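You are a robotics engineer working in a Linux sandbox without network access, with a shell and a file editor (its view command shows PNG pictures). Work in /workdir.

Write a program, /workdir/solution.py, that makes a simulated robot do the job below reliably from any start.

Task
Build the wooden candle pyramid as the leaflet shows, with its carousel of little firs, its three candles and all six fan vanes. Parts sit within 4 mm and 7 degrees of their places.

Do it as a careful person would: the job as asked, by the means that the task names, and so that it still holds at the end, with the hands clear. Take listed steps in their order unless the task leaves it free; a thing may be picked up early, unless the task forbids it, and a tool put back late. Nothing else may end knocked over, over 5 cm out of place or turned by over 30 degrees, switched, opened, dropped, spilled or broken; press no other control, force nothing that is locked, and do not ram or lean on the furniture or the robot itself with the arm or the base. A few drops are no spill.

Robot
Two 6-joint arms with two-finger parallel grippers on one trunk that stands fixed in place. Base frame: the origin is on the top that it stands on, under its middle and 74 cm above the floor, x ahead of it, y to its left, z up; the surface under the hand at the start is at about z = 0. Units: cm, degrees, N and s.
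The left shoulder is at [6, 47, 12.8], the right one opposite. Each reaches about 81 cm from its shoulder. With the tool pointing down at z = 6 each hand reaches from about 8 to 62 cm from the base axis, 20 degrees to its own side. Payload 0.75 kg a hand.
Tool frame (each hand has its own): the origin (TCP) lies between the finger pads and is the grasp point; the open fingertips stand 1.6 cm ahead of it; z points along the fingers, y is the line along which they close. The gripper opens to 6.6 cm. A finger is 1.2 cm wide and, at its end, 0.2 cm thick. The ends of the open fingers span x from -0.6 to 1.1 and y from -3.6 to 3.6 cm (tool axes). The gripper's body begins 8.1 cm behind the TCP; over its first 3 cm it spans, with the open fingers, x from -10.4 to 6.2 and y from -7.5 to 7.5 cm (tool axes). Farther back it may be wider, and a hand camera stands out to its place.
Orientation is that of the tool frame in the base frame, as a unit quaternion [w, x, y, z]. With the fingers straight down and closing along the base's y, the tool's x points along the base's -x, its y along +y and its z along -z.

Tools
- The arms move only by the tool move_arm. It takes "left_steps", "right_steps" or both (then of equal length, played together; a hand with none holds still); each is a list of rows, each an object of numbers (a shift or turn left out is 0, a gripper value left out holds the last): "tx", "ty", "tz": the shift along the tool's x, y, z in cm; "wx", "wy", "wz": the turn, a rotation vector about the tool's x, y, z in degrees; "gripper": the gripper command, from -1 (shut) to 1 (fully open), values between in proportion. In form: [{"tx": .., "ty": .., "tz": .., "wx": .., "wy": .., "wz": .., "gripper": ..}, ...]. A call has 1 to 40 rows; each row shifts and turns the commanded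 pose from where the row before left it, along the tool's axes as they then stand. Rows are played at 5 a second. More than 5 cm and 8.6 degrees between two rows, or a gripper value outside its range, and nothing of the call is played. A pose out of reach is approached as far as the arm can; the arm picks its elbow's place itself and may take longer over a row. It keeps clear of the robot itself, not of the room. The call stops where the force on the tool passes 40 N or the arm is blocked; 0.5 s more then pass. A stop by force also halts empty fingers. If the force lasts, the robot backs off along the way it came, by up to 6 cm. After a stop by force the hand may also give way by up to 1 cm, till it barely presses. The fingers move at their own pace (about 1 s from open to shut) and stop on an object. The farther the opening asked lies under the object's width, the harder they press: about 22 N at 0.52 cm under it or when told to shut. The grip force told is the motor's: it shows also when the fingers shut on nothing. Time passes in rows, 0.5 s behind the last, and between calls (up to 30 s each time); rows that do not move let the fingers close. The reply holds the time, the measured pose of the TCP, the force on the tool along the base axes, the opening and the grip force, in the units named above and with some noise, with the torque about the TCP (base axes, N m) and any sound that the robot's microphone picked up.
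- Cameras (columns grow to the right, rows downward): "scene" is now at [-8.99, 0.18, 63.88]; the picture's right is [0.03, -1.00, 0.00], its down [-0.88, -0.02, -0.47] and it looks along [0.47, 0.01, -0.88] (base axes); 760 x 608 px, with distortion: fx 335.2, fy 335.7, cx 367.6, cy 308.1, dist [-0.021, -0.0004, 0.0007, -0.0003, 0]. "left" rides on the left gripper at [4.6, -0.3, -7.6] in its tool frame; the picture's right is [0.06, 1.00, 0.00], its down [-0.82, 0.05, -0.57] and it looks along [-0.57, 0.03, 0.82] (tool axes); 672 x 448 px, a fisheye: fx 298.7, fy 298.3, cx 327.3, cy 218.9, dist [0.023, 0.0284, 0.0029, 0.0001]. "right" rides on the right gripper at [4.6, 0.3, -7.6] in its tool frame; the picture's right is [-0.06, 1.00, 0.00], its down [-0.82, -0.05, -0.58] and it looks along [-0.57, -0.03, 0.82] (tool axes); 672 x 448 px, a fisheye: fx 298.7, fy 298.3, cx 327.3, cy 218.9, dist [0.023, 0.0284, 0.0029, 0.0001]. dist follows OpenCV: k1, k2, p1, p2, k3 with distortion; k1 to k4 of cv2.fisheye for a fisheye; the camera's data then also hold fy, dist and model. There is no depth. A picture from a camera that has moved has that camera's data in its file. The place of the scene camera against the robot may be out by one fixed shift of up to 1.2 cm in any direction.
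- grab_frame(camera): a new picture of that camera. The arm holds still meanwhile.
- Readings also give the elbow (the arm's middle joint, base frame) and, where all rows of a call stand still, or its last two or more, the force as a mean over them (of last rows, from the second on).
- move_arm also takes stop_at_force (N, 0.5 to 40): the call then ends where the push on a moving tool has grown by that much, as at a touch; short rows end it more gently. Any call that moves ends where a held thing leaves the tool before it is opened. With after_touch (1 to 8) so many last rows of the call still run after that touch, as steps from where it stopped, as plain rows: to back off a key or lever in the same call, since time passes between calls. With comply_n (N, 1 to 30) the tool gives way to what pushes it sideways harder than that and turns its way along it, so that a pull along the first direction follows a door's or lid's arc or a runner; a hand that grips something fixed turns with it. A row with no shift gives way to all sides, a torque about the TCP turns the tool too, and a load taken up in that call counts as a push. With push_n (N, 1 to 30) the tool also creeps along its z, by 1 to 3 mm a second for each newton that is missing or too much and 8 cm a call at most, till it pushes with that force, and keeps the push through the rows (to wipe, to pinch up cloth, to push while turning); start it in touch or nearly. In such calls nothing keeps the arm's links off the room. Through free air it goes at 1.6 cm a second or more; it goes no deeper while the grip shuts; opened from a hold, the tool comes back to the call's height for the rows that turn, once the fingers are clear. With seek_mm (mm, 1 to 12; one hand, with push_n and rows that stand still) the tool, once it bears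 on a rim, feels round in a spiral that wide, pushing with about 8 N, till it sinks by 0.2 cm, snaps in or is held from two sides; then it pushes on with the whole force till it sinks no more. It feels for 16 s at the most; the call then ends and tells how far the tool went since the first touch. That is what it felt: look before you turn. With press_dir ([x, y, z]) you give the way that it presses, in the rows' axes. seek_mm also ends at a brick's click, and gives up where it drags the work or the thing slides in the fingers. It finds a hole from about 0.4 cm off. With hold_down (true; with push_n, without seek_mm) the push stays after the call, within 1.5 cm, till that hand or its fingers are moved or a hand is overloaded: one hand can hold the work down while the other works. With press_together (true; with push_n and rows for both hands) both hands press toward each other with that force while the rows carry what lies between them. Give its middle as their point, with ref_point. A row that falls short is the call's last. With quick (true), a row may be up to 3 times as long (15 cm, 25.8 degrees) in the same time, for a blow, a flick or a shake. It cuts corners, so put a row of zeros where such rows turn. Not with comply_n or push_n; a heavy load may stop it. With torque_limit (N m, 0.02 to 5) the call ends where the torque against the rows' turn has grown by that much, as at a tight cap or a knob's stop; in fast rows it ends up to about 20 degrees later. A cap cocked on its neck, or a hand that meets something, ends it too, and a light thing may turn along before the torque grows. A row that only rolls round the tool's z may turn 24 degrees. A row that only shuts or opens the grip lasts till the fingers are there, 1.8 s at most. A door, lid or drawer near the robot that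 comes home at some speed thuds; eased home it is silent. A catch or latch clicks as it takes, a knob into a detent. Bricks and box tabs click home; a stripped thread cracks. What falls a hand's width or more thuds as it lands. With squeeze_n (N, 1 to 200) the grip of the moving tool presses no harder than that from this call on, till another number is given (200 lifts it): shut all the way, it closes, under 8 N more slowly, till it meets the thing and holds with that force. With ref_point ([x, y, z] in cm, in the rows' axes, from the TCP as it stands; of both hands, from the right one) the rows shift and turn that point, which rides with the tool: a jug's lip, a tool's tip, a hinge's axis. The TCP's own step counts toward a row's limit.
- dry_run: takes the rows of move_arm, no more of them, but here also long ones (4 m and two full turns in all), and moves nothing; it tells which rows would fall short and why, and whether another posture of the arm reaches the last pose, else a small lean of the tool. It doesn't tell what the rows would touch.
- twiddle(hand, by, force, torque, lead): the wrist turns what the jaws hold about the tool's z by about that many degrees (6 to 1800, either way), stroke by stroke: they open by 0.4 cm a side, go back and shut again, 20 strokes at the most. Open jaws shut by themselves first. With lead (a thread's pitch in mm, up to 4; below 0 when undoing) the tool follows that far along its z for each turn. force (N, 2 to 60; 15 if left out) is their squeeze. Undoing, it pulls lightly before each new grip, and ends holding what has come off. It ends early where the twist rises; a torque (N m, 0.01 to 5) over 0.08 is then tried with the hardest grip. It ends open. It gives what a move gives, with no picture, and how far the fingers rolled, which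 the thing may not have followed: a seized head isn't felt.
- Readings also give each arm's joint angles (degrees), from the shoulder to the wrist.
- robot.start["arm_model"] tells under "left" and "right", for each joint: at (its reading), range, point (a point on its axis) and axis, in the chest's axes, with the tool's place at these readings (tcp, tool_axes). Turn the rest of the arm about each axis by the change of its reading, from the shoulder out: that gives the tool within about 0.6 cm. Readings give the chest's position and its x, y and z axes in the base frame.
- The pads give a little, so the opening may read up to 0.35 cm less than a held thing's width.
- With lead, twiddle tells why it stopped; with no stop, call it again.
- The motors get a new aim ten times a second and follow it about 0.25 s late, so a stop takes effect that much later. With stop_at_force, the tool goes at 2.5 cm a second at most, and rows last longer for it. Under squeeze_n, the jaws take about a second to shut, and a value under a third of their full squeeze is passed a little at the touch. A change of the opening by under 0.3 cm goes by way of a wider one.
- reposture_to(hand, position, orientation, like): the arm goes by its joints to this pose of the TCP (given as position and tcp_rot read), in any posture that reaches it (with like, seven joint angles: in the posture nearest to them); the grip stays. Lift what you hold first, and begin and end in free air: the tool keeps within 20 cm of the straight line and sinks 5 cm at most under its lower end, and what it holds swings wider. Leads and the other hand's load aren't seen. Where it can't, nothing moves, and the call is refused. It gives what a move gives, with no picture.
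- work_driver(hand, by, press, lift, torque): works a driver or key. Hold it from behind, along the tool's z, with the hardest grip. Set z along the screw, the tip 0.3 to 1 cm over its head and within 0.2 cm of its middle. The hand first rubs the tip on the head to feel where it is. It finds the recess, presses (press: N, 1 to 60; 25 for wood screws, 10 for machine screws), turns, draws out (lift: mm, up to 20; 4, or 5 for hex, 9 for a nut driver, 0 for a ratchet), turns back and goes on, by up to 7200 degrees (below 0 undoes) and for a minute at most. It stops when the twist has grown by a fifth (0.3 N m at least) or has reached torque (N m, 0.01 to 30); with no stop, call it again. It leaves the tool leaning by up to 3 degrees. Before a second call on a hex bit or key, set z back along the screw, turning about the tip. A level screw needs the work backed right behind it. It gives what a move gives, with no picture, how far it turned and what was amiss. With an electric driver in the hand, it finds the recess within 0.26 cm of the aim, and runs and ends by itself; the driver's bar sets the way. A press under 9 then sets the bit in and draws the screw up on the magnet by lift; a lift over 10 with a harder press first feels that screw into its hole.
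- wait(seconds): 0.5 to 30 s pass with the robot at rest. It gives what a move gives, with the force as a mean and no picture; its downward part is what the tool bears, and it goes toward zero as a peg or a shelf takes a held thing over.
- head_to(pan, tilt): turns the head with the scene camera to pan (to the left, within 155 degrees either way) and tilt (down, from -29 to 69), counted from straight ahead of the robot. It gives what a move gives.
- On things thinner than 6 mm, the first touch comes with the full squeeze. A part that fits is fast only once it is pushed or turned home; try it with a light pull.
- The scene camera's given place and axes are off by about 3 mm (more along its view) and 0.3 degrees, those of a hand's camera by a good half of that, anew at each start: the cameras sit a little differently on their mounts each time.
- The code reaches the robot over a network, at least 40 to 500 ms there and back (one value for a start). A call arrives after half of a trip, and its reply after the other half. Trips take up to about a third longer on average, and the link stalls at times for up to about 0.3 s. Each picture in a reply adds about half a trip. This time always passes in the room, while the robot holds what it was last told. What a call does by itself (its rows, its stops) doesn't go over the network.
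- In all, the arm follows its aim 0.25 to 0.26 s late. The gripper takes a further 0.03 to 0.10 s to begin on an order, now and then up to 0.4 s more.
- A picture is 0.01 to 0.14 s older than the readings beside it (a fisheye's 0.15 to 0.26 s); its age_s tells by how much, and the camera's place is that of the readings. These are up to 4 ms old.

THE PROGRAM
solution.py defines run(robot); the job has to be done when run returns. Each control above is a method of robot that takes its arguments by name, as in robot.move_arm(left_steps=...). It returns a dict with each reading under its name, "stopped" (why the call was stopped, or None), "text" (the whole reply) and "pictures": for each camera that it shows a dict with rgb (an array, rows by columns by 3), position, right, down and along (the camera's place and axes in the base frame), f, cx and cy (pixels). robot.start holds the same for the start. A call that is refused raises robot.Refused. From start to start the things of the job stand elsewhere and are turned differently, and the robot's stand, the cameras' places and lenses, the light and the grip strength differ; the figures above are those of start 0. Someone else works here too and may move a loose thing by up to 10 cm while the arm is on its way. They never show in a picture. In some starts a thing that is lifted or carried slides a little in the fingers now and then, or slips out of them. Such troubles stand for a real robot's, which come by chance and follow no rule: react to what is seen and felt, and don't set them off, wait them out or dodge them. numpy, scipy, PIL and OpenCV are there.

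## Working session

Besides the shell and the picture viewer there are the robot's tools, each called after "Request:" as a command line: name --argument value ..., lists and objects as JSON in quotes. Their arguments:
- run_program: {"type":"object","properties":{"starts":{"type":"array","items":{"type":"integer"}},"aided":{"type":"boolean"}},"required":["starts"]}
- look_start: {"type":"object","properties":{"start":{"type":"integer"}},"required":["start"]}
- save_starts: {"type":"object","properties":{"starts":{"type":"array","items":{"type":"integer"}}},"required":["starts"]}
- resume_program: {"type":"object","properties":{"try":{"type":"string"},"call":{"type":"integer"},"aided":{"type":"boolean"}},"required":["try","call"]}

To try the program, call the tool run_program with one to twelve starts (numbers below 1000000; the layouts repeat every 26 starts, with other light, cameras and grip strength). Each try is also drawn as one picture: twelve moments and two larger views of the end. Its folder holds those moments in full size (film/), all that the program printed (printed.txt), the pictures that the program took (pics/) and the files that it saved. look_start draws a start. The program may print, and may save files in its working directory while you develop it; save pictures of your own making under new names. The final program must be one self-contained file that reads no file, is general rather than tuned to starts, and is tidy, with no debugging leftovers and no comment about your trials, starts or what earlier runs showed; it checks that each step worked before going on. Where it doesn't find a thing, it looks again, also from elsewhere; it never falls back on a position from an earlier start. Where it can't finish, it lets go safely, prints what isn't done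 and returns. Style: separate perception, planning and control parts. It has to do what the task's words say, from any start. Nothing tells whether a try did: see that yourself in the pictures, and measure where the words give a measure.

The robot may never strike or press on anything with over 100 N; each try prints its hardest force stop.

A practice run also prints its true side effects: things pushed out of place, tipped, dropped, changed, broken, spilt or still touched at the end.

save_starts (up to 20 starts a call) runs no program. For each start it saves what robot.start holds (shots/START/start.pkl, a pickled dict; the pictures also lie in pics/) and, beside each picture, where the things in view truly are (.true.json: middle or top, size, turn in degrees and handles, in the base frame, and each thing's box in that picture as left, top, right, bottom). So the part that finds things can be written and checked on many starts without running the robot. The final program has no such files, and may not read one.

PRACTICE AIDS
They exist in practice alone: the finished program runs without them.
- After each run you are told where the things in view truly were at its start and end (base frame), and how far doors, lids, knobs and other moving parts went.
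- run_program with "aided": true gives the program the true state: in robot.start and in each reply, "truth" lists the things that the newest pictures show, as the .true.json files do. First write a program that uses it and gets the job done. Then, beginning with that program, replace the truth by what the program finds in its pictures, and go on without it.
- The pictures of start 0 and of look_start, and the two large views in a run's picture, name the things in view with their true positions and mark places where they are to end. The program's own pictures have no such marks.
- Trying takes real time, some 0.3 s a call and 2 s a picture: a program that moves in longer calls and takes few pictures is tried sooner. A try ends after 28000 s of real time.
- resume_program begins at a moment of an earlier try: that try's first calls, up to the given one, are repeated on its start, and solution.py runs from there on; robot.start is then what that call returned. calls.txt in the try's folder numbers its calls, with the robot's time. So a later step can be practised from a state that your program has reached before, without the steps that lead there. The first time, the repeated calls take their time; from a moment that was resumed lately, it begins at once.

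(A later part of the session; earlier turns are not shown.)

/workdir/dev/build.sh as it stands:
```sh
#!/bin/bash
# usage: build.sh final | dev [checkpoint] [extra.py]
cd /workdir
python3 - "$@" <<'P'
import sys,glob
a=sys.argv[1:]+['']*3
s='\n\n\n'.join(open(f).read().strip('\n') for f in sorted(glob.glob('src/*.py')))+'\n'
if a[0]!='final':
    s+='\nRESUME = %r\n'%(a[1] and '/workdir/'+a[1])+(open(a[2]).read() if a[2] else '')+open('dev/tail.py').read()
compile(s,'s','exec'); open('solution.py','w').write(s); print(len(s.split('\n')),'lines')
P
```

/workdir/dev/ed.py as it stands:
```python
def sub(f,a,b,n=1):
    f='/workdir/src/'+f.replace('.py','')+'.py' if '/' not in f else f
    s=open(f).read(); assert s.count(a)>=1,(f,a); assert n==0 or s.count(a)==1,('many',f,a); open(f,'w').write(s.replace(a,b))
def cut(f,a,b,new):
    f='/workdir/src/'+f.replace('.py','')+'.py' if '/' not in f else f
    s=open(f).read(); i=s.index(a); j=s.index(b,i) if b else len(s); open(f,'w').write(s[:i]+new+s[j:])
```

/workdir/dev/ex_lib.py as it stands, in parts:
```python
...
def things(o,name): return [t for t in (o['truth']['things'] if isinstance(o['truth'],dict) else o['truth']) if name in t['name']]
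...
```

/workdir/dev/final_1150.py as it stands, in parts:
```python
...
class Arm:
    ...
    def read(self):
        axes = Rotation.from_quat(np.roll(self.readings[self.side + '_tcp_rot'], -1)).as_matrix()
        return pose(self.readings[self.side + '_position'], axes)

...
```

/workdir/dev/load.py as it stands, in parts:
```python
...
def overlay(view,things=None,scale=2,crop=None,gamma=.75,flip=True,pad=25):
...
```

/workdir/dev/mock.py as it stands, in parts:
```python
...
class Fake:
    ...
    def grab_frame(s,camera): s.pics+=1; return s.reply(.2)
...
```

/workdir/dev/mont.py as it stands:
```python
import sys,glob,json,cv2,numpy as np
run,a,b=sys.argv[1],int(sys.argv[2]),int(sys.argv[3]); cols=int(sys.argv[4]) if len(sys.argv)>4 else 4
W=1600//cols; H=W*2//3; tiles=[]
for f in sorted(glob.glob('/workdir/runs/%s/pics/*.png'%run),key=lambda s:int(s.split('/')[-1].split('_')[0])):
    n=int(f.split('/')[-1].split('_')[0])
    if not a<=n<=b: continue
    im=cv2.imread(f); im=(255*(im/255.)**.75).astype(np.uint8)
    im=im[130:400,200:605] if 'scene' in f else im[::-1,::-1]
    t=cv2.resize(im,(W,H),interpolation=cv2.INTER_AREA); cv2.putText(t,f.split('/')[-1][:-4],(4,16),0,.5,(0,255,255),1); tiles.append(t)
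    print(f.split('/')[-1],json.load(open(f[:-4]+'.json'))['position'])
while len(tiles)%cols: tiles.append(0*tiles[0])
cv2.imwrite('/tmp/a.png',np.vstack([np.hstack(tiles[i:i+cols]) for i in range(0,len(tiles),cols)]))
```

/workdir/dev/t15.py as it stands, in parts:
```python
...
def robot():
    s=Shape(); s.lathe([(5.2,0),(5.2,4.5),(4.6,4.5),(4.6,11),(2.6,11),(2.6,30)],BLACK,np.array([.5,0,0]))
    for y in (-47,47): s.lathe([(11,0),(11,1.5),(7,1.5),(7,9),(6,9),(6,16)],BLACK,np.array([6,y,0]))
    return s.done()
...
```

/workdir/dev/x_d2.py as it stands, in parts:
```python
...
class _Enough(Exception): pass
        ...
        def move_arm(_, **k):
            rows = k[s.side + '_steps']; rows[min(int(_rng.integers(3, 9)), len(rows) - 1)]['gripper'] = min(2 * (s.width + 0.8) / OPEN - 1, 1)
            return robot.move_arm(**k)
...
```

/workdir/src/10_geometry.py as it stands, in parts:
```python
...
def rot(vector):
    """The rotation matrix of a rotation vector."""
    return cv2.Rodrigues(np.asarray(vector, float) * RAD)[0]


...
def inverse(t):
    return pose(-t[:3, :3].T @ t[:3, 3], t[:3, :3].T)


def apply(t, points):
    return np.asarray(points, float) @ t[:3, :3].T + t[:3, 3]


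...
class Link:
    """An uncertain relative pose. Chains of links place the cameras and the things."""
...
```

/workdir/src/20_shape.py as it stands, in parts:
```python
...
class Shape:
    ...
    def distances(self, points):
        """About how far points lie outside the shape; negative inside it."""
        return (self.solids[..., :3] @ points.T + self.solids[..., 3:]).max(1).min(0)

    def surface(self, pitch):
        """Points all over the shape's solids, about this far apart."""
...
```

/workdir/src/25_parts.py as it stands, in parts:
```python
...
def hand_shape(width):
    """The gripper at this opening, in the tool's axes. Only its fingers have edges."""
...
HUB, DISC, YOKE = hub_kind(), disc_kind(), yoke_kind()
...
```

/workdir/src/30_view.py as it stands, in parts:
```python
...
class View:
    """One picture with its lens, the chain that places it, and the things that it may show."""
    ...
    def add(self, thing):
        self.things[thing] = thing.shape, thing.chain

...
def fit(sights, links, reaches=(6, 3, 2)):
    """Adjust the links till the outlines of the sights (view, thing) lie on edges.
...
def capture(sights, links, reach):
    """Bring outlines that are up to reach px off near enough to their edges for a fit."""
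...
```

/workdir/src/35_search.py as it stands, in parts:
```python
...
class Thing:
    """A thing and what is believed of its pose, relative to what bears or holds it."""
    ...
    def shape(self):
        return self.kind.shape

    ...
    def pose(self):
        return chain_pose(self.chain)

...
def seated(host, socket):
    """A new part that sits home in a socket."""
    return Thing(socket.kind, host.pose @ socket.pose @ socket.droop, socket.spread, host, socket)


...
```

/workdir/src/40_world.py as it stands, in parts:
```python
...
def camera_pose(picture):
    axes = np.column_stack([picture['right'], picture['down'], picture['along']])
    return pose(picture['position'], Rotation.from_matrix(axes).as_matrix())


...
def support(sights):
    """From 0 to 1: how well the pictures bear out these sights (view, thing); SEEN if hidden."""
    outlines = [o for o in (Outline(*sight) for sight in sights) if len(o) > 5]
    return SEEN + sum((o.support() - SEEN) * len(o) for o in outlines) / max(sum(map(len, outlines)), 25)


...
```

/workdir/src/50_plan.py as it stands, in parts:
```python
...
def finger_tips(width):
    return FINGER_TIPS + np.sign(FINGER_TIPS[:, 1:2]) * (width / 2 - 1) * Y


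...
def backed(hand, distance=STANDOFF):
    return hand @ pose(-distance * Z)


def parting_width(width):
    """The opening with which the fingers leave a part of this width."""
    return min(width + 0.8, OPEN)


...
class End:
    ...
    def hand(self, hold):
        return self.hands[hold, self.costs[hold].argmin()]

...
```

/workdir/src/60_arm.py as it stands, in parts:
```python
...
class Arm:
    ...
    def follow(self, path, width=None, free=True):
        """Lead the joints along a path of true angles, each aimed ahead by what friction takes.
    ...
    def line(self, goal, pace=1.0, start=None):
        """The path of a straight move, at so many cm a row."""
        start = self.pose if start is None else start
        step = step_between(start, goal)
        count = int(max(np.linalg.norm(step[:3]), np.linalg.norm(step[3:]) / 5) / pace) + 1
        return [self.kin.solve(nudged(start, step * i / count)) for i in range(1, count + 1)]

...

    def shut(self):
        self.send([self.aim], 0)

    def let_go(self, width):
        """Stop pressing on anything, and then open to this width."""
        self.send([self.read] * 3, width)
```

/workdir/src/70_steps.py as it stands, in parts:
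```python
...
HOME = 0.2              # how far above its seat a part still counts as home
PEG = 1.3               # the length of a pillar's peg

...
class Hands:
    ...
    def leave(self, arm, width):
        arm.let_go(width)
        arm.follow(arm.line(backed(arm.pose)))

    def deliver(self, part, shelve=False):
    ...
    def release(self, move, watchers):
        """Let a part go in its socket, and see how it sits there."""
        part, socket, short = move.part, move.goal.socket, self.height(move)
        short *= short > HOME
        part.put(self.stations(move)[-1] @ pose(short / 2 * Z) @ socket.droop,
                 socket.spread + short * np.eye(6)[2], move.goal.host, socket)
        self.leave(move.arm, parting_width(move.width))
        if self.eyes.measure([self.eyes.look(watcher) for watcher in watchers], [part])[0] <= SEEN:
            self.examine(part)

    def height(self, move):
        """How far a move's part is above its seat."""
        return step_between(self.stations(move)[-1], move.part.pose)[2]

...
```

View /tmp/a.png

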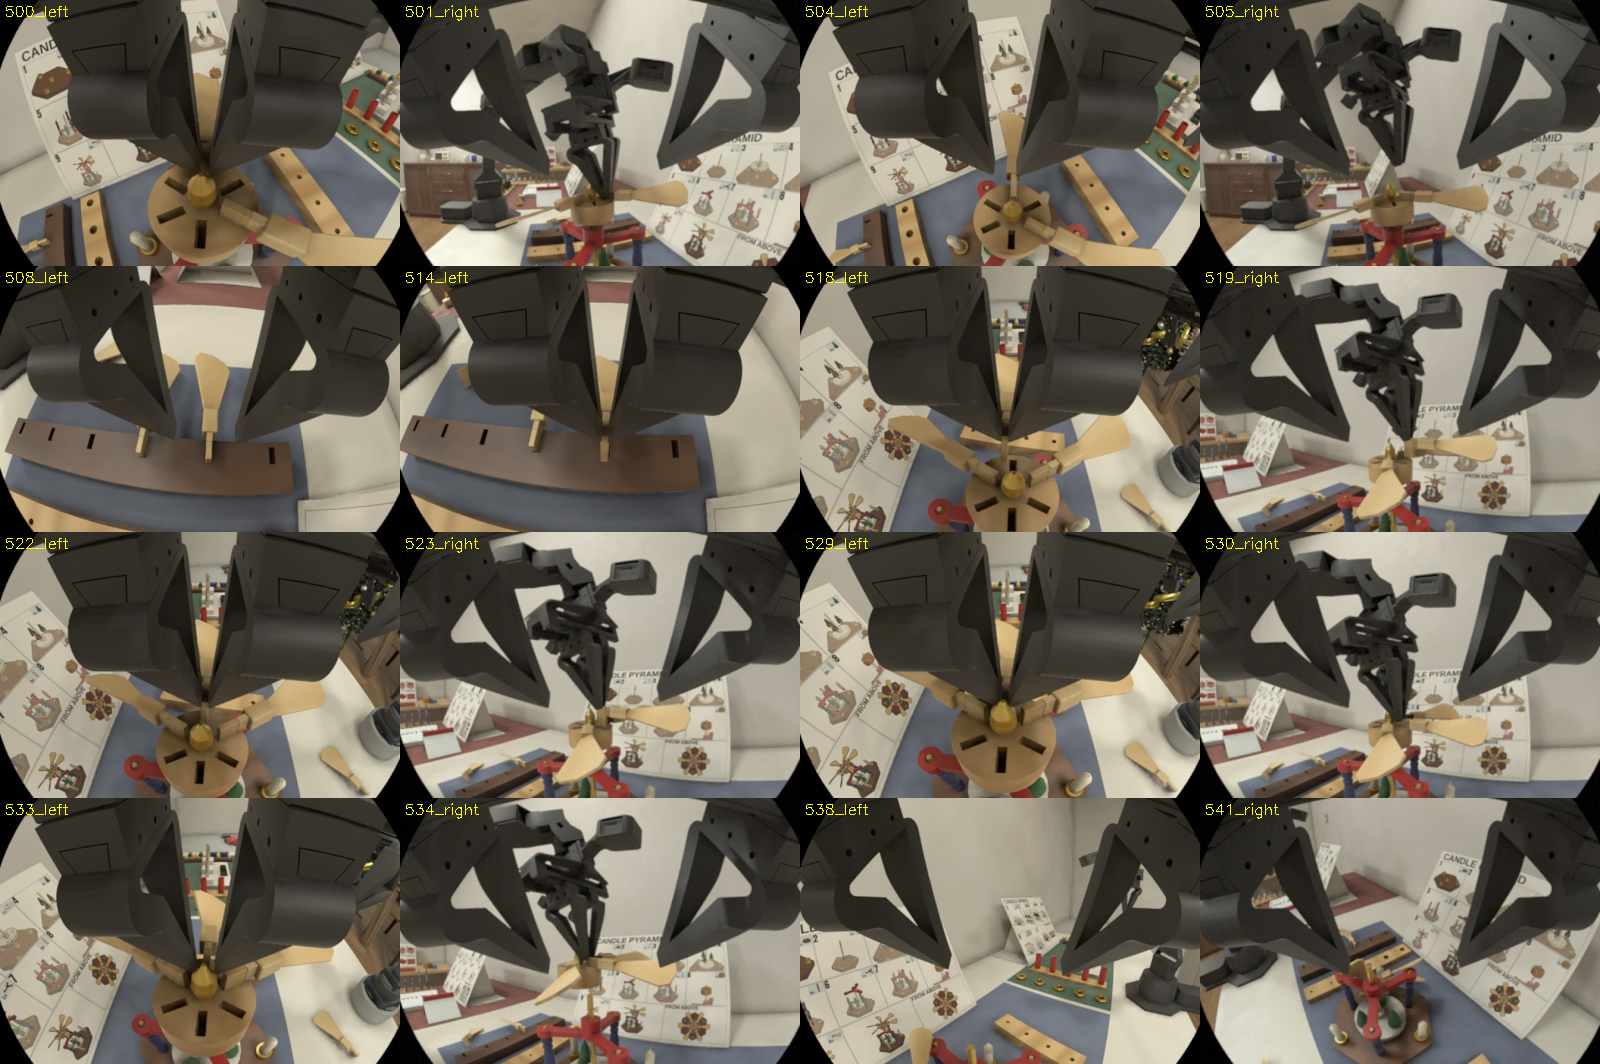

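```bash
cd /workdir/runs/025_start378/pics; python3 - <<'P'
import cv2,numpy as np
T=[]
for n,(x,y) in (('522_left',(338,320)),('529_left',(338,310)),('533_left',(338,300)),('523_right',(335,310)),('530_right',(335,320)),('534_right',(315,280))):
    im=cv2.imread(n+'.png')[::-1,::-1]; im=(255*(im/255.)**.6).astype(np.uint8)
    r=90 if 'left' in n else 60
    t=cv2.resize(im[y-r:y+r,x-r:x+r],(520,520),interpolation=cv2.INTER_CUBIC); cv2.putText(t,n,(4,16),0,.5,(0,255,255),1); T.append(t)
cv2.imwrite('/tmp/a.png',np.vstack([np.hstack(T[:3]),np.hstack(T[3:])]))
P
sed -n 66,135p /workdir/src/25_parts.py; sed -n 205,243p /workdir/src/25_parts.py
```

```text
                 Socket(HUB, 15.6 * Z, 1.9, play=(0.03, 3, 10), turns=True)])


def pillar_kind():
    shape = Shape()
    peg = [(0.25, 0), (0.38, 0.35), (0.38, 1.3)]
    half = [(0.8, 1.3), (0.8, 2.46), (0.6, 2.88), (0.73, 3.29), (0.6, 3.85), (0.76, 5.3)]
    shape.lathe(peg, BEECH)
    shape.lathe(half + [(r, 12.1 - z) for r, z in half[::-1]], NAVY)
    shape.lathe([(r, 12.1 - z) for r, z in peg[::-1]], BEECH)
    return Kind('pillar', shape, NAVY, ROUND, [lying(0.8)],
                [Grip(z * Z, 1.6, cost + extra, depth) for z, cost in ((6.05, 0), (10.2, 1))
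                 for depth, extra in ((0.6, 0), (1.05, 2))])


def candle_kind():
    shape = Shape()
    shape.lathe([(0.55, 0), (0.7, 0.3), (0.7, 5.79), (0.2, 6.5)], WHITE)
    return Kind('candle', shape, WHITE, ROUND, [lying(0.7), UPRIGHT],
                [Grip(4 * Z, 1.4), Grip(5 * Z, 1.4, 0.3)]
                + [Grip(z * Z, 1.4, 2, 1.1) for z in (1, 2.5, 4, 5)])


def fir_kind():
    shape = Shape()
    shape.lathe([(0.16, 0), (0.29, 0.25), (0.29, 0.78)], BEECH)
    shape.lathe([(1.235, 0.78), (1.235, 1.57), (0.815, 2.42), (1.03, 2.42), (0.49, 3.73),
                 (0.735, 3.73), (0.09, 5.4)], GREEN)
    return Kind('fir', shape, GREEN, ROUND, [UPRIGHT, lying(0.12, 36), lying(1.56, 103.3)],
                [Grip(1.6 * Z, 2.45, depth=1.15), Grip(2.8 * Z, 2.0, 1.5, depth=1.0)])


def vane_kind():
    shape = Shape()
    shape.box((-0.68, 0.68), (-0.215, 0.215), (0, 2.48), BEECH)
    shape.box((0.6, 1.5), (-0.215, 0.215), (1.45, 2.48), BEECH)
    shape.box((1.46, 3.49), (-0.585, 0.585), (1.42, 2.53), BEECH)
    blade = [(x, side * y, z) for x, y in ((3.47, 0.6), (9.1, 2.11), (10.09, 1.62), (10.47, 0.1))
             for side in (-1, 1) for z in (-0.13, 0.13)]
    shape.block(apply(pose(1.98 * Z, rot(30.3 * X)), blade), BEECH)
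    rests = [pose(height * Z, rot(pitch * Y) @ rot(roll * X)) for roll, pitch, height in VANE_RESTS]
    places = ((0.15, 2.2, 0.45, 0, 0), (2.35, 2, 1.17, 2, 0), (2.35, 2, 1.11, 3, 90),
              (2.35, 2, 1.11, 3, -90), (2.35, 2, 1.17, 3, 180), (0.15, 2, 0.45, 3, 180))
    grips = [Grip((x, 0, z), width, cost + spin / 150, 1.1, 0, [spin], roll)
             for (x, z, width, cost, roll), spin in product(places, (0, 180))]
    return Kind('vane', shape, BEECH, 360, rests, grips)


def hub_kind():
    shape = Shape()
    shape.lathe([(2.9, 0.03), (2.9, 2.42)], BEECH)
    shape.lathe([(0.37, 2.42), (0.66, 3.2), (0.585, 4.06), (0.06, 4.82)], BRASS)
    for angle in range(0, 360, 60):
        shape.slot((1.05, 2.46), (-0.24, 0.24), 2.42, turn(angle * Z))
    return Kind('hub', shape, BEECH, 60, [UPRIGHT, lying(2.9), lying(3.72, 139.8)],
                [Grip(1.5 * Z, 5.8, spins=range(0, 60, 10))],
                [Socket(VANE, polar(1.79, a, 1.07), 1.35, a, (0.02, 1, 0.7), droop=2.6)
                 for a in range(0, 360, 60)])


def disc_kind():
    shape = Shape()
    shape.lathe([(4.78, 0.03), (4.78, 1.19)], WHITE)
    shape.lathe([(1.0, 1.19), (1.0, 2.8)], WHITE)
    shape.hole(2.8 * Z, 0.42)
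    for angle in (0, 120, 240):
        shape.hole(polar(3.21, angle, 1.19), 0.315)
    return Kind('disc', shape, WHITE, 120, grips=[Grip(2.35 * Z, 2.0, 0, 1.0, 50, range(0, 120, 10))],
                sockets=[Socket(FIR, polar(3.21, a, 0.46), 0.73) for a in (0, 120, 240)])

                    np.array([6, y, 0]))
    return Kind('trunk', shape, BLACK, 360, grain=0.9)


@lru_cache(maxsize=None)
def hand_shape(width):
    """The gripper at this opening, in the tool's axes. Only its fingers have edges."""
    shape = Shape()
    for side in (-1, 1):
        tip = [(x, y, 1.616) for x in (-0.117, 0.874) for y in (0, 0.17)]
        root = [(x, y, -5) for x in (-2.523, 2.15) for y in (0.665, 3.155)]
        knuckle = [(x, y, z) for y in (0.685, 2.9) for x, z in (
            (2, -3.8), (2.9, -4.9), (2.9, -5.7), (2.1, -7.9), (-1.9, -7.9), (-2.55, -5.6),
            (-2.47, -4.9))]
        for corners, edges in ((tip + root, True), (knuckle, False)):
            shape.block((np.array(corners) + width / 2 * Y) * (1, side, 1), BLACK, edges)
    shape.rows = [row for row in shape.rows if row[2] > -4.8]
    shape.box((-2.6, 2.6), (-7.5, 7.5), (-10.6, -8.1), BLACK, edges=False)
    shape.box((2.6, 6.2), (-1.8, 1.8), (-10, -8.1), BLACK, edges=False)
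    shape.block([(x, y, z) for y in (-2.7, 2.7) for x, z in (
        (-2.6, -12), (-8.5, -9.6), (-10.4, -10.2), (-11, -12.8), (-7, -14.4), (-2.6, -14))],
        BLACK, edges=False)
    shape.block([polar(3.6, a, z) for a in range(0, 360, 45) for z in (-22.5, -10.6)],
                BLACK, edges=False)
    return shape.done()


VANE_RESTS = [(-31, 9.3, 0.2), (151, 5.2, 2.8), (-90, -9.6, 0.33), (90, -9.6, 0.33)]
PILLAR, CANDLE, FIR, VANE = pillar_kind(), candle_kind(), fir_kind(), vane_kind()
HUB, DISC, YOKE = hub_kind(), disc_kind(), yoke_kind()
SPINDLE = spindle_kind()
WHEELS = (DISC, YOKE, HUB)      # held by something round, they may roll between the pads
BASE, MAT, SURROUNDINGS, TRUNK = base_kind(), mat_kind(), surroundings_kind(), trunk_kind()
RACKS = (rack_kind('vane rack', WALNUT, (30, 4.2, 2.6), [(VANE, 1.35)] * 6),
         rack_kind('candle rack', BEECH, (30, 4, 2), [(FIR, 0.78)] * 3 + [(CANDLE, 1.4)] * 3),
         rack_kind('pillar rack', BEECH, (19.9, 4.4, 2.6), [(PILLAR, 1.3)] * 3 + [(SPINDLE, 2.0)]))

# The leaflet's steps after the base: which parts, and how many.
LEAFLET = {SPINDLE: 1, DISC: 1, FIR: 3, PILLAR: 3, YOKE: 1, CANDLE: 3, HUB: 1, VANE: 6}
```

View /tmp/a.png

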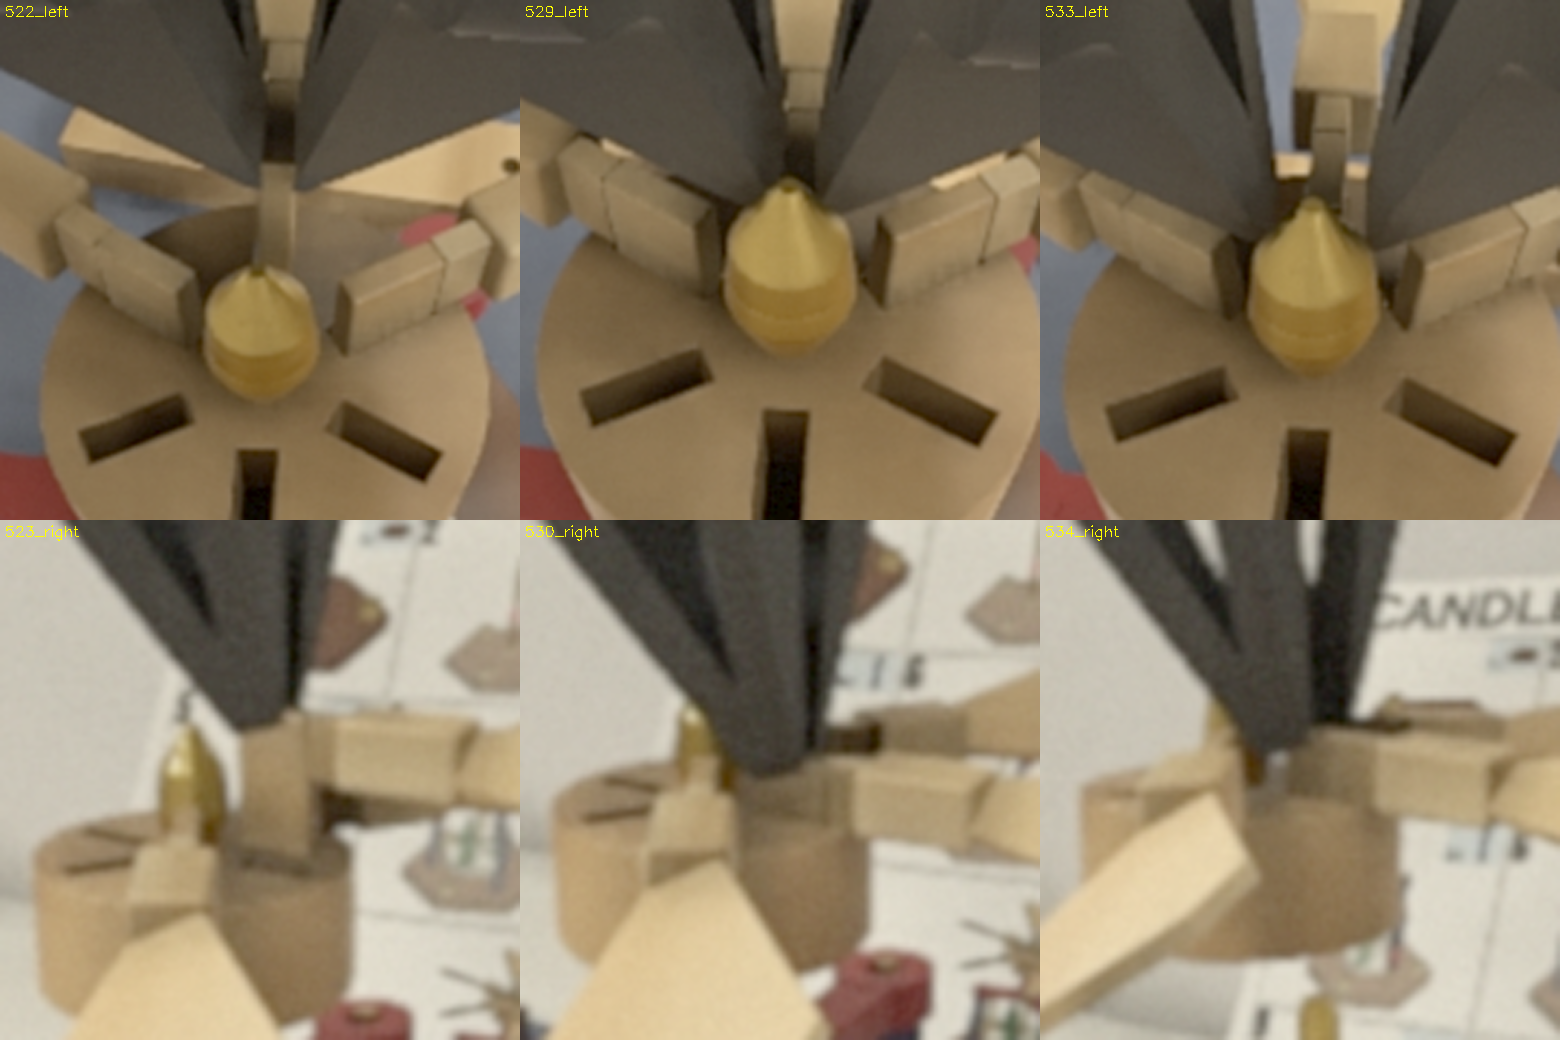

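```bash
cd /workdir; cat > solution.py <<'P'
def run(robot):
    def say(tag, r):
        print(tag, r['left_gripper_width'], r['left_grasp_force'], r['left_position'], r['left_wrist_force'], r.get('stopped'))
    say('after opening', robot.start)
    robot.grab_frame(camera='left')
    for w in (0.8, 1.15, 0.8, 1.25, 0.85, 1.45, 0.85):
        say('asked %.2f' % w, robot.move_arm(left_steps=[{'gripper': 2 * w / 6.6 - 1}, {}, {}]))
    robot.grab_frame(camera='left')
    say('backed', robot.move_arm(left_steps=[{'tz': -0.8}] * 5))
    robot.grab_frame(camera='left'); robot.grab_frame(camera='right')
P
```

```text
(no output)
```

Request:
resume_program --try "025_start378" --call 478

```text
start 378: the program ran to its end; ended at 1040 s after 12 calls; force stops 0; side effects: py hub is still touched; picture: runs/026_start378/film.png
truly, at the start (base frame, cm): pyramid base middle [34.8, 6.3, 1.8], turned -92.0 degrees; spindle middle [42.8, -12.7, 9.4], turned -100.0 degrees; carousel disc middle [10.2, -9.6, 1.4], turned 13.0 degrees; three-armed yoke middle [40.9, -24.9, 1.4], turned -93.0 degrees; fan hub middle [49.6, -12.9, 2.4], turned -92.0 degrees; little fir middle [18.1, 30.1, 2.7], turned 89.0 degrees; pillar middle [27.0, -9.9, 7.4], turned -100.0 degrees; pyramid candle middle [40.4, 21.5, 3.9], turned -90.0 degrees; little fir middle [27.0, 14.0, 1.0], turned -44.0 degrees; pillar middle [32.2, -10.8, 7.4], turned -100.0 degrees; pyramid candle middle [45.7, 21.5, 3.9], turned -90.0 degrees; little fir middle [43.2, 44.9, 2.7], turned -11.0 degrees; pillar middle [37.4, -11.6, 7.4], turned -100.0 degrees; pyramid candle middle [51.0, 21.5, 3.9], turned -90.0 degrees; fan vane middle [30.5, 42.0, 0.7], turned 48.0 degrees; fan vane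 middle [11.2, 19.7, 0.7], turned -97.0 degrees
truly, at the end (base frame, cm): pyramid base middle [34.8, 6.3, 1.8], turned -92.0 degrees; spindle middle [34.6, 6.7, 11.9], turned -165.0 degrees; carousel disc middle [34.8, 6.4, 4.8], turned -94.0 degrees; three-armed yoke middle [33.8, 8.1, 13.0], turned 28.0 degrees; fan hub middle [34.3, 6.9, 21.2], turned -33.0 degrees; little fir middle [31.6, 6.6, 6.6], turned 18.0 degrees; pillar middle [31.6, 12.3, 6.8], turned -122.0 degrees; pyramid candle middle [39.2, 13.3, 5.3], turned 159.0 degrees; little fir middle [36.1, 3.5, 6.6], turned -61.0 degrees; pillar middle [41.3, 6.2, 6.8], turned -174.0 degrees; pyramid candle middle [38.8, -1.1, 5.3], turned -4.0 degrees; little fir middle [36.6, 9.0, 6.6], turned 19.0 degrees; pillar middle [31.2, 0.8, 6.8], turned -110.0 degrees; pyramid candle middle [26.5, 6.5, 5.3], turned -101.0 degrees; fan vane middle [30.5, 42.0, 0.7], turned 48.0 degrees; fan vane middle [39.9, 3.4, 21.1], turned -33.0 degrees
after opening 1.06 0.1 [34.5, 4.21, 20.85] [3.4, -4.8, 2.8] None
asked 0.80 1.15 0.0 [34.5, 4.16, 20.88] [3.0, -4.6, 4.1] None
asked 1.15 1.19 0.0 [34.45, 4.23, 20.89] [-0.1, -0.7, 1.8] None
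asked 0.80 0.76 0.2 [34.52, 4.27, 20.75] [2.3, -3.5, 1.1] None
asked 1.25 1.03 0.2 [34.48, 4.28, 20.76] [-0.4, -1.2, -0.9] None
asked 0.85 1.09 0.0 [34.42, 4.39, 20.8] [-2.3, 2.9, -2.3] None
asked 1.45 1.12 0.1 [34.45, 4.29, 20.84] [0.9, -2.5, 0.5] None
asked 0.85 1.14 0.1 [34.49, 4.3, 20.85] [-0.8, -0.5, -1.0] None
backed 1.15 0.1 [33.93, 5.17, 23.3] [0.0, -0.4, -5.2] None
```

```bash
cd /workdir; cp dev/final_1150.py solution.py; ls -d runs/0*_* | sed 's/_start.*//' | sort | uniq -c | tr '\n' ' '; echo; grep -m3 -B8 "FITTED vane" runs/023_start302/log.txt | cut -c1-200 | tail -10; cat > dev/t81.py <<'P'
import glob,re,sys,numpy as np,collections
D=collections.defaultdict(list)
for f in sorted(glob.glob('/workdir/runs/0*_start*/log.txt')):
    run=f.split('/')[-2]
    if run[:3]<(sys.argv[1] if len(sys.argv)>1 else '012'): continue
    L=open(f).read().split('\n'); last=None; k=0
    for l in L:
        m=re.search(r'mv (\w) n3 g\[([-\d.]+)\].* w([\d.]+) gf([-\d.]+)',l)
        if m: last=(l.split()[0],(float(m[2])+1)*3.3,float(m[3]))
        m=re.search(r'FITTED (\w+)',l)
        if m and last:
            k+=m[1]=='vane'
            D[m[1]].append((last[1]-last[2],last[1],run,last[0],k)); last=None
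for k,v in D.items():
    a=np.array([x[0] for x in v]); print(k,len(a),np.percentile(a,[0,5,50,95,99,100]).round(2))
    for x in sorted(v)[::-1][:40]:
        if x[0]>.06: print('    %.2f asked %.2f'%x[:2],*x[2:])
P
python3 dev/t81.py
```

```text
      1 runs/002       1 runs/004       1 runs/005       3 runs/006       2 runs/007       3 runs/008       8 runs/009       8 runs/010       8 runs/011       1 runs/012      10 runs/013      10 runs/014       6 runs/015      10 runs/016       8 runs/017      10 runs/018      12 runs/019       8 runs/020      12 runs/021       1 runs/022      12 runs/023      12 runs/024      12 runs/025       1 runs/026 
--
[408 929s]   pushed [ 0.2  -0.05 -0.16 -0.87 -0.28  0.2 ] l n2  g[] F[5.9, -7.0, 4.9] w0.36 gf32.8
[410 929s]   measure ['vane@[35.68  6.69 17.17] tilt5.0 yaw31 0.58', 'hub@[34.14  5.82 16.08] tilt2.3 yaw31 0.76'] trims [array([-0.01,  0.11, -0.06, -0.16, -0.22,  0.09]), array([ 0.16,  0.02, -0.05,
[410 929s]   hold w0.36 moved in hand [ 0.01 -0.06  0.01 -0.91  0.3   0.07]
[410 929s]   rel 1 [-0.   -0.09 -0.01 -1.81 -2.18  0.05]
[411 933s]    mv l n3  g[-0.61] F[1.9, -3.3, 0.8] w1.26 gf0.1  | left joints allow a turn about the tool's z of: [250.0, -90.0] at [36.09  7.11 20.31]
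[412 934s]    mv l n4  g[] F[-5.7, 8.5, -4.2] w1.26 gf0.0  | left joints allow a turn about the tool's z of: [250.0, -90.0] at [35.82  7.36 24.25]
[412 934s]       miss [-0.03 -0.23  0.05] dq [-0.26  0.37 -0.7   0.2   0.15 -0.05]
[414 934s]   measure ['vane@[35.45  6.61 17.22] tilt4.0 yaw31 0.64'] trims [array([-0.04,  0.1 , -0.04, -0.16, -0.12, -0.21]), array([ 0.19,  0.03, -0.01,  0.07, -0.22,  0.26])] TRUE [27.9, 2.2, 18.1]
[414 934s]  FITTED vane [-0.07 -0.05  0.01 -1.43  2.75 -0.05] TRUE [27.9, 2.2, 18.1] tilt6 yaw-149.0 z[16.0, 20.3] est[39.59  9.24 18.75]
```

```bash
cd /workdir; sed -i 's/n3 g\\\[/n3 +g\\[/' dev/t81.py; python3 dev/t81.py
```

```text
spindle 79 [-0.04 -0.02  0.01  0.04  0.05  0.05]
disc 62 [-0.01  0.01  0.03  0.05  0.05  0.05]
fir 185 [-0.05  0.    0.02  0.04  0.06  0.07]
    0.07 asked 3.30 021_start313 [134 0
    0.07 asked 3.27 019_start292 [133 0
pillar 221 [-0.06 -0.    0.03  0.04  0.06  0.06]
    0.06 asked 2.44 023_start321 [188 0
    0.06 asked 2.44 014_start271 [249 0
yoke 59 [-0.03 -0.    0.02  0.04  0.05  0.05]
candle 217 [-0.02 -0.    0.02  0.04  0.05  0.06]
hub 65 [-0.08 -0.06  0.    0.01  0.01  0.01]
vane 363 [-0.05 -0.01  0.02  0.04  0.05  0.07]
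    0.07 asked 1.29 014_start268 [374 1
    0.06 asked 1.32 023_start321 [405 2
```

```bash
cd /workdir/dev; cat > t82.py <<'P'
from load import *
import json
d='/workdir/runs/025_start378/pics/'
def pic(f):
    p=json.load(open(d+f+'.json')); p['rgb']=cv2.imread(d+f+'.png')[...,::-1].copy(); return p
class H:
    halo=.12
    def __init__(s,w,link): s.shape=hand_shape(w); s.chain=[link]
M=pose((4.6,-.3,-7.6),Rotation.from_matrix(np.column_stack([(.06,1,0),(-.82,.05,-.57),(-.57,.03,.82)])).as_matrix())
ims=[]
for name,w,hz in (('529_left',.34,16.),('533_left',1.08,19.5)):
    p=pic(name); mount=Link(M,(.25,.25,.25,.35,.35,.35)); hand=Link(camera_pose(p)@inverse(M)); h=H(w,hand)
    v=View(p,[hand,mount]); v.add(h)
    capture([(v,h)],[mount],14); fit([(v,h)],[mount],(6,4,2))
    best=None
    for yaw,dz in product((-36,-32,-28),(-.7,0,.7)):
        hub=Thing(HUB,pose((34.8,6.3+(hz>17)*1.2,hz+dz),rot(yaw*Z)),(1,1,1,4,4,6))
        vs=[seated(hub,HUB.sockets[i]) for i in (0,4,5)]
        for t in [hub]+vs: v.add(t)
        ss=[(v,t) for t in [hub]+vs[:2]]
        capture(ss,[hub.link],40); fit(ss,[hub.link],(12,10,8,6,4,3)); fit(ss,[t.link for t in [hub]+vs[:2]],(4,3,2))
        sc=support(ss)
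        if not best or sc>best[0]: best=(sc,hub,vs)
        for t in [hub]+vs: del v.things[t]
    sc,hub,vs=best
    for t in [hub]+vs: v.add(t)
    seat=hub.pose@HUB.sockets[5].pose
    g=inverse(seat)@hand.pose
    print(name,sc,'pad in seat',apply(g,np.array([.33,0,1.1])),'z',g[:3,2],'y',g[:3,1])
    for ww in (.45,.85,1.06,1.25):
        tips=apply(hand.pose,finger_tips(ww)); dense=apply(hand.pose,hand_shape(ww).surface(.08))
        print(ww,[round(t.shape.distances(apply(inverse(t.pose),tips)).min(),2) for t in [hub]+vs[:2]],[round(t.shape.distances(apply(inverse(t.pose),dense)).min(),2) for t in [hub]+vs[:2]])
    ims.append(overlay(v,None,760,hub))
cv2.imwrite('/tmp/a.png',np.hstack([i[:min(j.shape[0] for j in ims)] for i in ims])[...,::-1])
P
python3 t82.py
```

```text
529_left 0.6710011396605773 pad in seat [-0.37 -0.03  2.71] z [ 0.31  0.02 -0.95] y [-0.    1.    0.02]
0.45 [np.float64(0.05), np.float64(0.25), np.float64(0.26)] [np.float64(0.04), np.float64(0.19), np.float64(0.16)]
0.85 [np.float64(0.15), np.float64(0.18), np.float64(0.15)] [np.float64(0.13), np.float64(0.09), np.float64(0.03)]
1.06 [np.float64(0.22), np.float64(0.19), np.float64(0.15)] [np.float64(0.2), np.float64(0.03), np.float64(-0.0)]
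1.25 [np.float64(0.29), np.float64(0.19), np.float64(0.15)] [np.float64(0.21), np.float64(-0.01), np.float64(-0.02)]
533_left 0.695654571186406 pad in seat [-0.56  0.02  2.81] z [ 0.32  0.03 -0.95] y [-0.03  1.    0.02]
0.45 [np.float64(-0.0), np.float64(0.29), np.float64(0.28)] [np.float64(-0.03), np.float64(0.25), np.float64(0.26)]
0.85 [np.float64(0.12), np.float64(0.25), np.float64(0.27)] [np.float64(0.08), np.float64(0.13), np.float64(0.14)]
1.06 [np.float64(0.17), np.float64(0.19), np.float64(0.22)] [np.float64(0.12), np.float64(0.09), np.float64(0.09)]
1.25 [np.float64(0.22), np.float64(0.14), np.float64(0.17)] [np.float64(0.15), np.float64(0.02), np.float64(0.01)]
```

View /tmp/a.png

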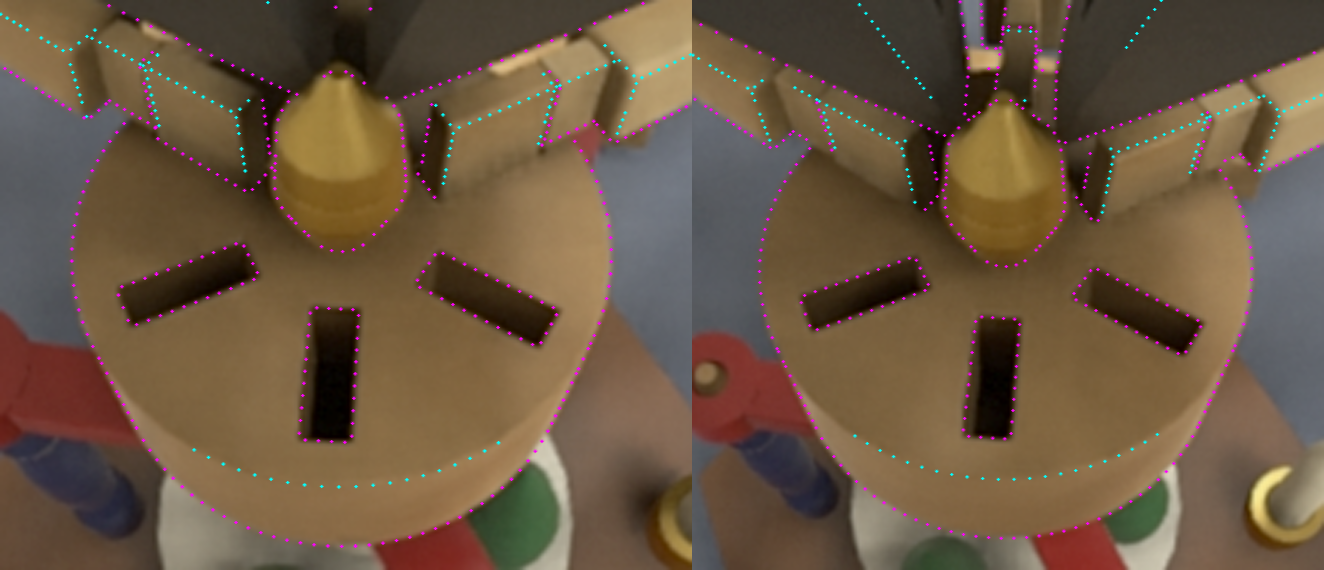

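```bash
cd /workdir; cat > solution.py <<'P'
def run(robot):
    def say(tag, r):
        print(tag, r['left_gripper_width'], r['left_grasp_force'], r['left_position'], r['left_wrist_force'], r.get('stopped'))
    say('after opening', robot.start)
    say('shut', robot.move_arm(left_steps=[{'gripper': -1}]))
    say('asked .75', robot.move_arm(left_steps=[{}, {'gripper': 2 * .75 / 6.6 - 1}, {}]))
    robot.grab_frame(camera='left')
    say('backed', robot.move_arm(left_steps=[{'tz': -1}] * 5))
    robot.grab_frame(camera='left'); robot.grab_frame(camera='right')
P
```

```text
(no output)
```

Request:
resume_program --try "025_start378" --call 478

```text
start 378: the program ran to its end; ended at 1032 s after 6 calls; force stops 0; side effects: none; picture: runs/027_start378/film.png
truly, at the start (base frame, cm): pyramid base middle [34.8, 6.3, 1.8], turned -92.0 degrees; spindle middle [42.8, -12.7, 9.4], turned -100.0 degrees; carousel disc middle [10.2, -9.6, 1.4], turned 13.0 degrees; three-armed yoke middle [40.9, -24.9, 1.4], turned -93.0 degrees; fan hub middle [49.6, -12.9, 2.4], turned -92.0 degrees; little fir middle [18.1, 30.1, 2.7], turned 89.0 degrees; pillar middle [27.0, -9.9, 7.4], turned -100.0 degrees; pyramid candle middle [40.4, 21.5, 3.9], turned -90.0 degrees; little fir middle [27.0, 14.0, 1.0], turned -44.0 degrees; pillar middle [32.2, -10.8, 7.4], turned -100.0 degrees; pyramid candle middle [45.7, 21.5, 3.9], turned -90.0 degrees; little fir middle [43.2, 44.9, 2.7], turned -11.0 degrees; pillar middle [37.4, -11.6, 7.4], turned -100.0 degrees; pyramid candle middle [51.0, 21.5, 3.9], turned -90.0 degrees; fan vane middle [30.5, 42.0, 0.7], turned 48.0 degrees; fan vane middle [11.2, 19.7, 0.7], turned -97.0 degrees
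truly, at the end (base frame, cm): pyramid base middle [34.8, 6.3, 1.8], turned -92.0 degrees; spindle middle [34.9, 6.2, 9.2], turned -160.0 degrees; carousel disc middle [34.9, 6.3, 4.8], turned -94.0 degrees; three-armed yoke middle [34.1, 7.7, 12.9], turned 28.0 degrees; fan hub middle [34.8, 6.0, 18.4], turned -31.0 degrees; little fir middle [31.7, 6.5, 6.6], turned 18.0 degrees; pillar middle [31.7, 12.1, 6.8], turned -122.0 degrees; pyramid candle middle [39.2, 13.3, 5.3], turned 159.0 degrees; little fir middle [36.2, 3.4, 6.6], turned -60.0 degrees; pillar middle [41.5, 6.1, 6.8], turned -174.0 degrees; pyramid candle middle [38.8, -1.1, 5.3], turned -4.0 degrees; little fir middle [36.6, 8.9, 6.6], turned 20.0 degrees; pillar middle [31.4, 0.6, 6.8], turned -110.0 degrees; pyramid candle middle [26.5, 6.5, 5.3], turned -101.0 degrees; fan vane middle [30.5, 42.0, 0.7], turned 48.0 degrees; fan vane middle [40.5, 2.6, 18.4], turned -31.0 degrees
after opening 1.06 0.1 [34.5, 4.21, 20.85] [3.4, -4.8, 2.8] None
shut 0.32 32.8 [34.5, 4.22, 20.85] [2.0, -4.5, 2.5] None
asked .75 0.85 0.1 [34.5, 4.23, 20.85] [2.8, -2.8, 0.6] None
backed 0.85 0.1 [34.0, 5.6, 24.54] [-0.1, 0.2, -4.0] None
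```

```bash
cd /workdir/dev; python3 - <<'P'
from ed import sub
sub('70_steps',"""        self.leave(move.arm, parting_width(move.width))
        if self.eyes""","""        self.unhand(move.arm, move.width)
        if self.eyes""")
sub('70_steps',"""    def height(self, move):""","""    def unhand(self, arm, width):
        \"\"\"Leave a part of this width; fingers that wedge between its neighbours open only half as far.\"\"\"
        arm.let_go(parting_width(width))
        if (opening := arm.width) < parting_width(width) - WEDGED:
            arm.shut()
            arm.let_go((width + opening) / 2)
        arm.back_off()

    def height(self, move):""")
sub('70_steps',"""        arm.let_go(width)
        arm.follow(arm.line(backed(arm.pose)))
""","""        arm.let_go(width)
        arm.back_off()
""")
sub('70_steps',"""PEG = 1.3 ""","""WEDGED = 0.09           # by how much the opening falls short when the fingers' backs meet something
PEG = 1.3 """)
sub('60_arm',"""    def shut(self):""","""    def back_off(self):
        self.follow(self.line(backed(self.pose)))

    def shut(self):""")
P
cd ..; dev/build.sh final; cd runs; for s in 373 377 379 380 381 382 383; do echo == $s; ls 025_start$s/pics | grep scene.png | sort -n | tr '\n' ' '; echo; done; cd ../dev; python3 mont.py 025_start373 45 100 5
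```

```text
2708 lines
== 373
000_scene.png 005_scene.png 042_scene.png 113_scene.png 159_scene.png 659_scene.png 
== 377
000_scene.png 005_scene.png 043_scene.png 546_scene.png 558_scene.png 584_scene.png 
== 379
000_scene.png 005_scene.png 041_scene.png 270_scene.png 568_scene.png 
== 380
000_scene.png 005_scene.png 039_scene.png 228_scene.png 669_scene.png 
== 381
000_scene.png 005_scene.png 044_scene.png 401_scene.png 563_scene.png 
== 382
000_scene.png 005_scene.png 042_scene.png 088_scene.png 505_scene.png 563_scene.png 617_scene.png 627_scene.png 738_scene.png 
== 383
000_scene.png 005_scene.png 043_scene.png 534_scene.png 575_scene.png 
045_right.png [54.25, -20.39, 14.78]
053_right.png [52.59, -18.82, 15.37]
057_right.png [31.98, -4.64, 16.95]
058_left.png [10.65, 9.17, 9.52]
066_right.png [32.07, -4.54, 14.92]
067_left.png [10.59, 9.24, 9.36]
070_right.png [32.09, -4.62, 14.54]
071_left.png [10.57, 9.27, 9.31]
075_right.png [32.25, -4.42, 14.38]
076_left.png [10.56, 9.28, 9.28]
080_right.png [32.3, -4.51, 13.9]
081_left.png [10.54, 9.29, 9.25]
084_right.png [32.47, -4.41, 13.7]
085_left.png [10.54, 9.31, 9.21]
089_right.png [32.6, -4.3, 13.51]
090_left.png [10.53, 9.31, 9.2]
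093_right.png [32.67, -4.55, 13.06]
094_left.png [10.52, 9.31, 9.18]
098_right.png [32.9, -4.47, 12.84]
099_left.png [10.51, 9.31, 9.17]
```

View /tmp/a.png

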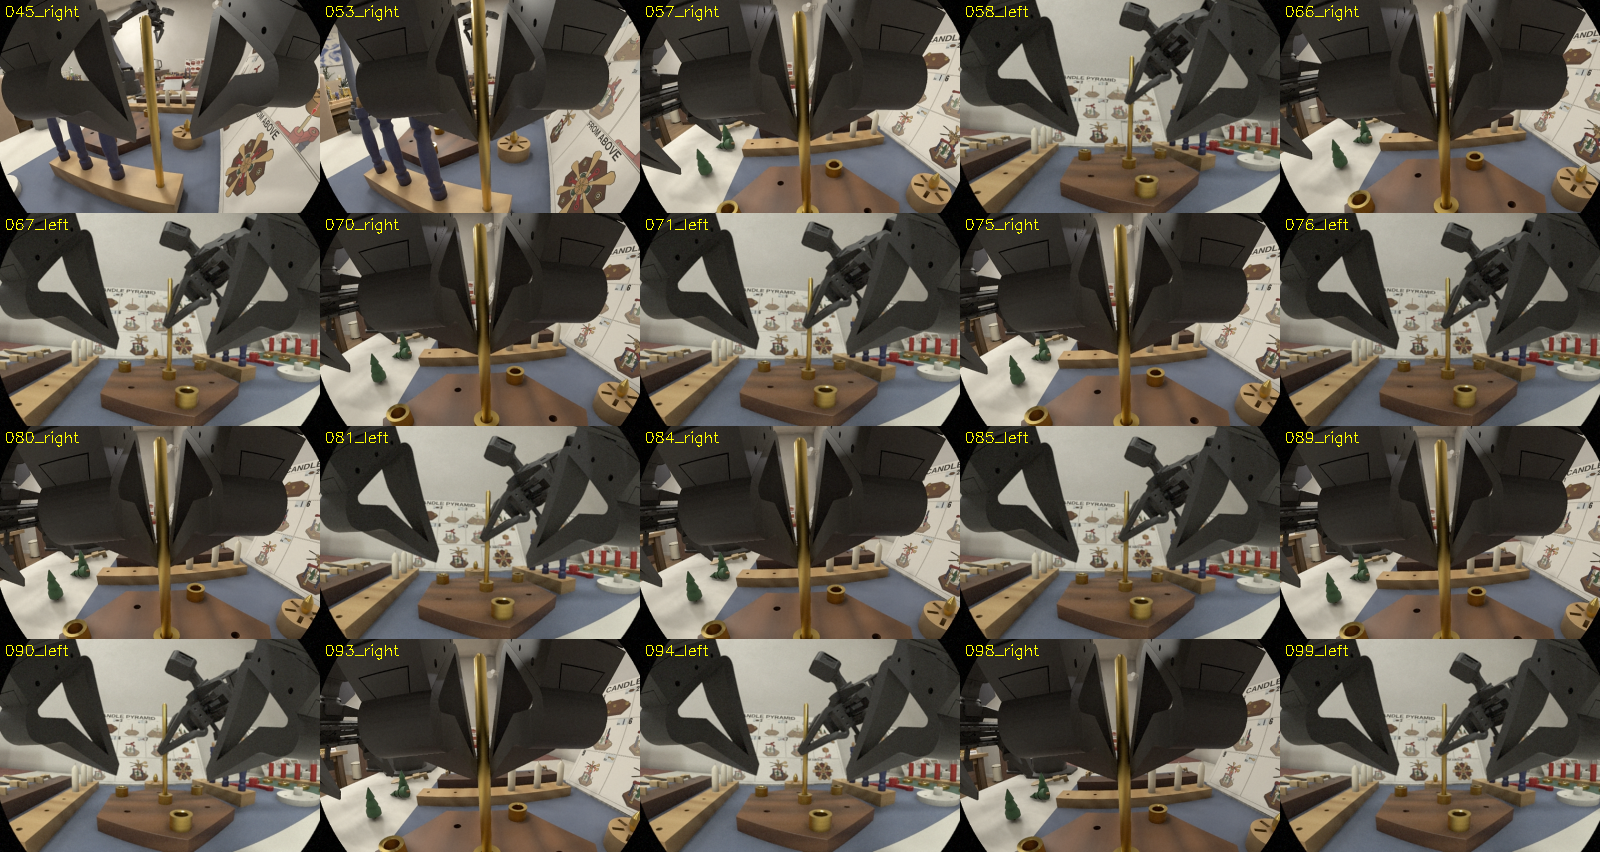

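```bash
cd /workdir/runs/025_start373/pics; python3 - <<'P'
import cv2,numpy as np
T=[]
for n,(x,y) in (('057_right',(345,398)),('066_right',(345,398)),('075_right',(345,398)),('098_right',(345,398)),('058_left',(355,335)),('067_left',(355,335)),('076_left',(355,335)),('099_left',(350,335))):
    im=cv2.imread(n+'.png')[::-1,::-1]; im=(255*(im/255.)**.6).astype(np.uint8)
    r=50 if 'right' in n else 30
    t=cv2.resize(im[y-r:y+r,x-r:x+r],(400,400),interpolation=cv2.INTER_CUBIC); cv2.putText(t,n,(4,16),0,.5,(0,255,255),1); T.append(t)
cv2.imwrite('/tmp/b.png',np.vstack([np.hstack(T[:4]),np.hstack(T[4:])]))
P
cd /workdir/dev; python3 mont.py 025_start373 102 172 6 | tr '\n' ';'
```

```text
102_right.png [32.95, -4.45, 12.45];103_left.png [10.5, 9.31, 9.16];113_scene.png [-8.65, 1.55, 64.36];117_right.png [23.79, 5.15, 14.02];118_left.png [37.59, 25.91, 9.24];122_right.png [23.78, 5.05, 13.28];123_left.png [37.53, 25.87, 9.17];127_right.png [23.79, 4.93, 12.46];128_left.png [37.47, 25.86, 9.1];131_right.png [23.69, 4.76, 11.57];132_left.png [37.46, 25.86, 9.08];138_right.png [24.3, 4.4, 7.19];139_left.png [37.43, 25.84, 9.02];141_right.png [24.79, 4.44, 4.83];142_left.png [37.42, 25.83, 9.0];146_right.png [19.11, 4.09, 2.63];147_left.png [37.41, 25.82, 8.98];151_left.png [27.3, 14.59, 24.83];154_right.png [28.12, -4.95, 25.11];159_scene.png [-8.65, 1.55, 64.36];161_right.png [43.89, -2.13, 14.13];168_right.png [44.76, -1.71, 12.57];172_right.png [23.01, 4.71, 10.94];
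```

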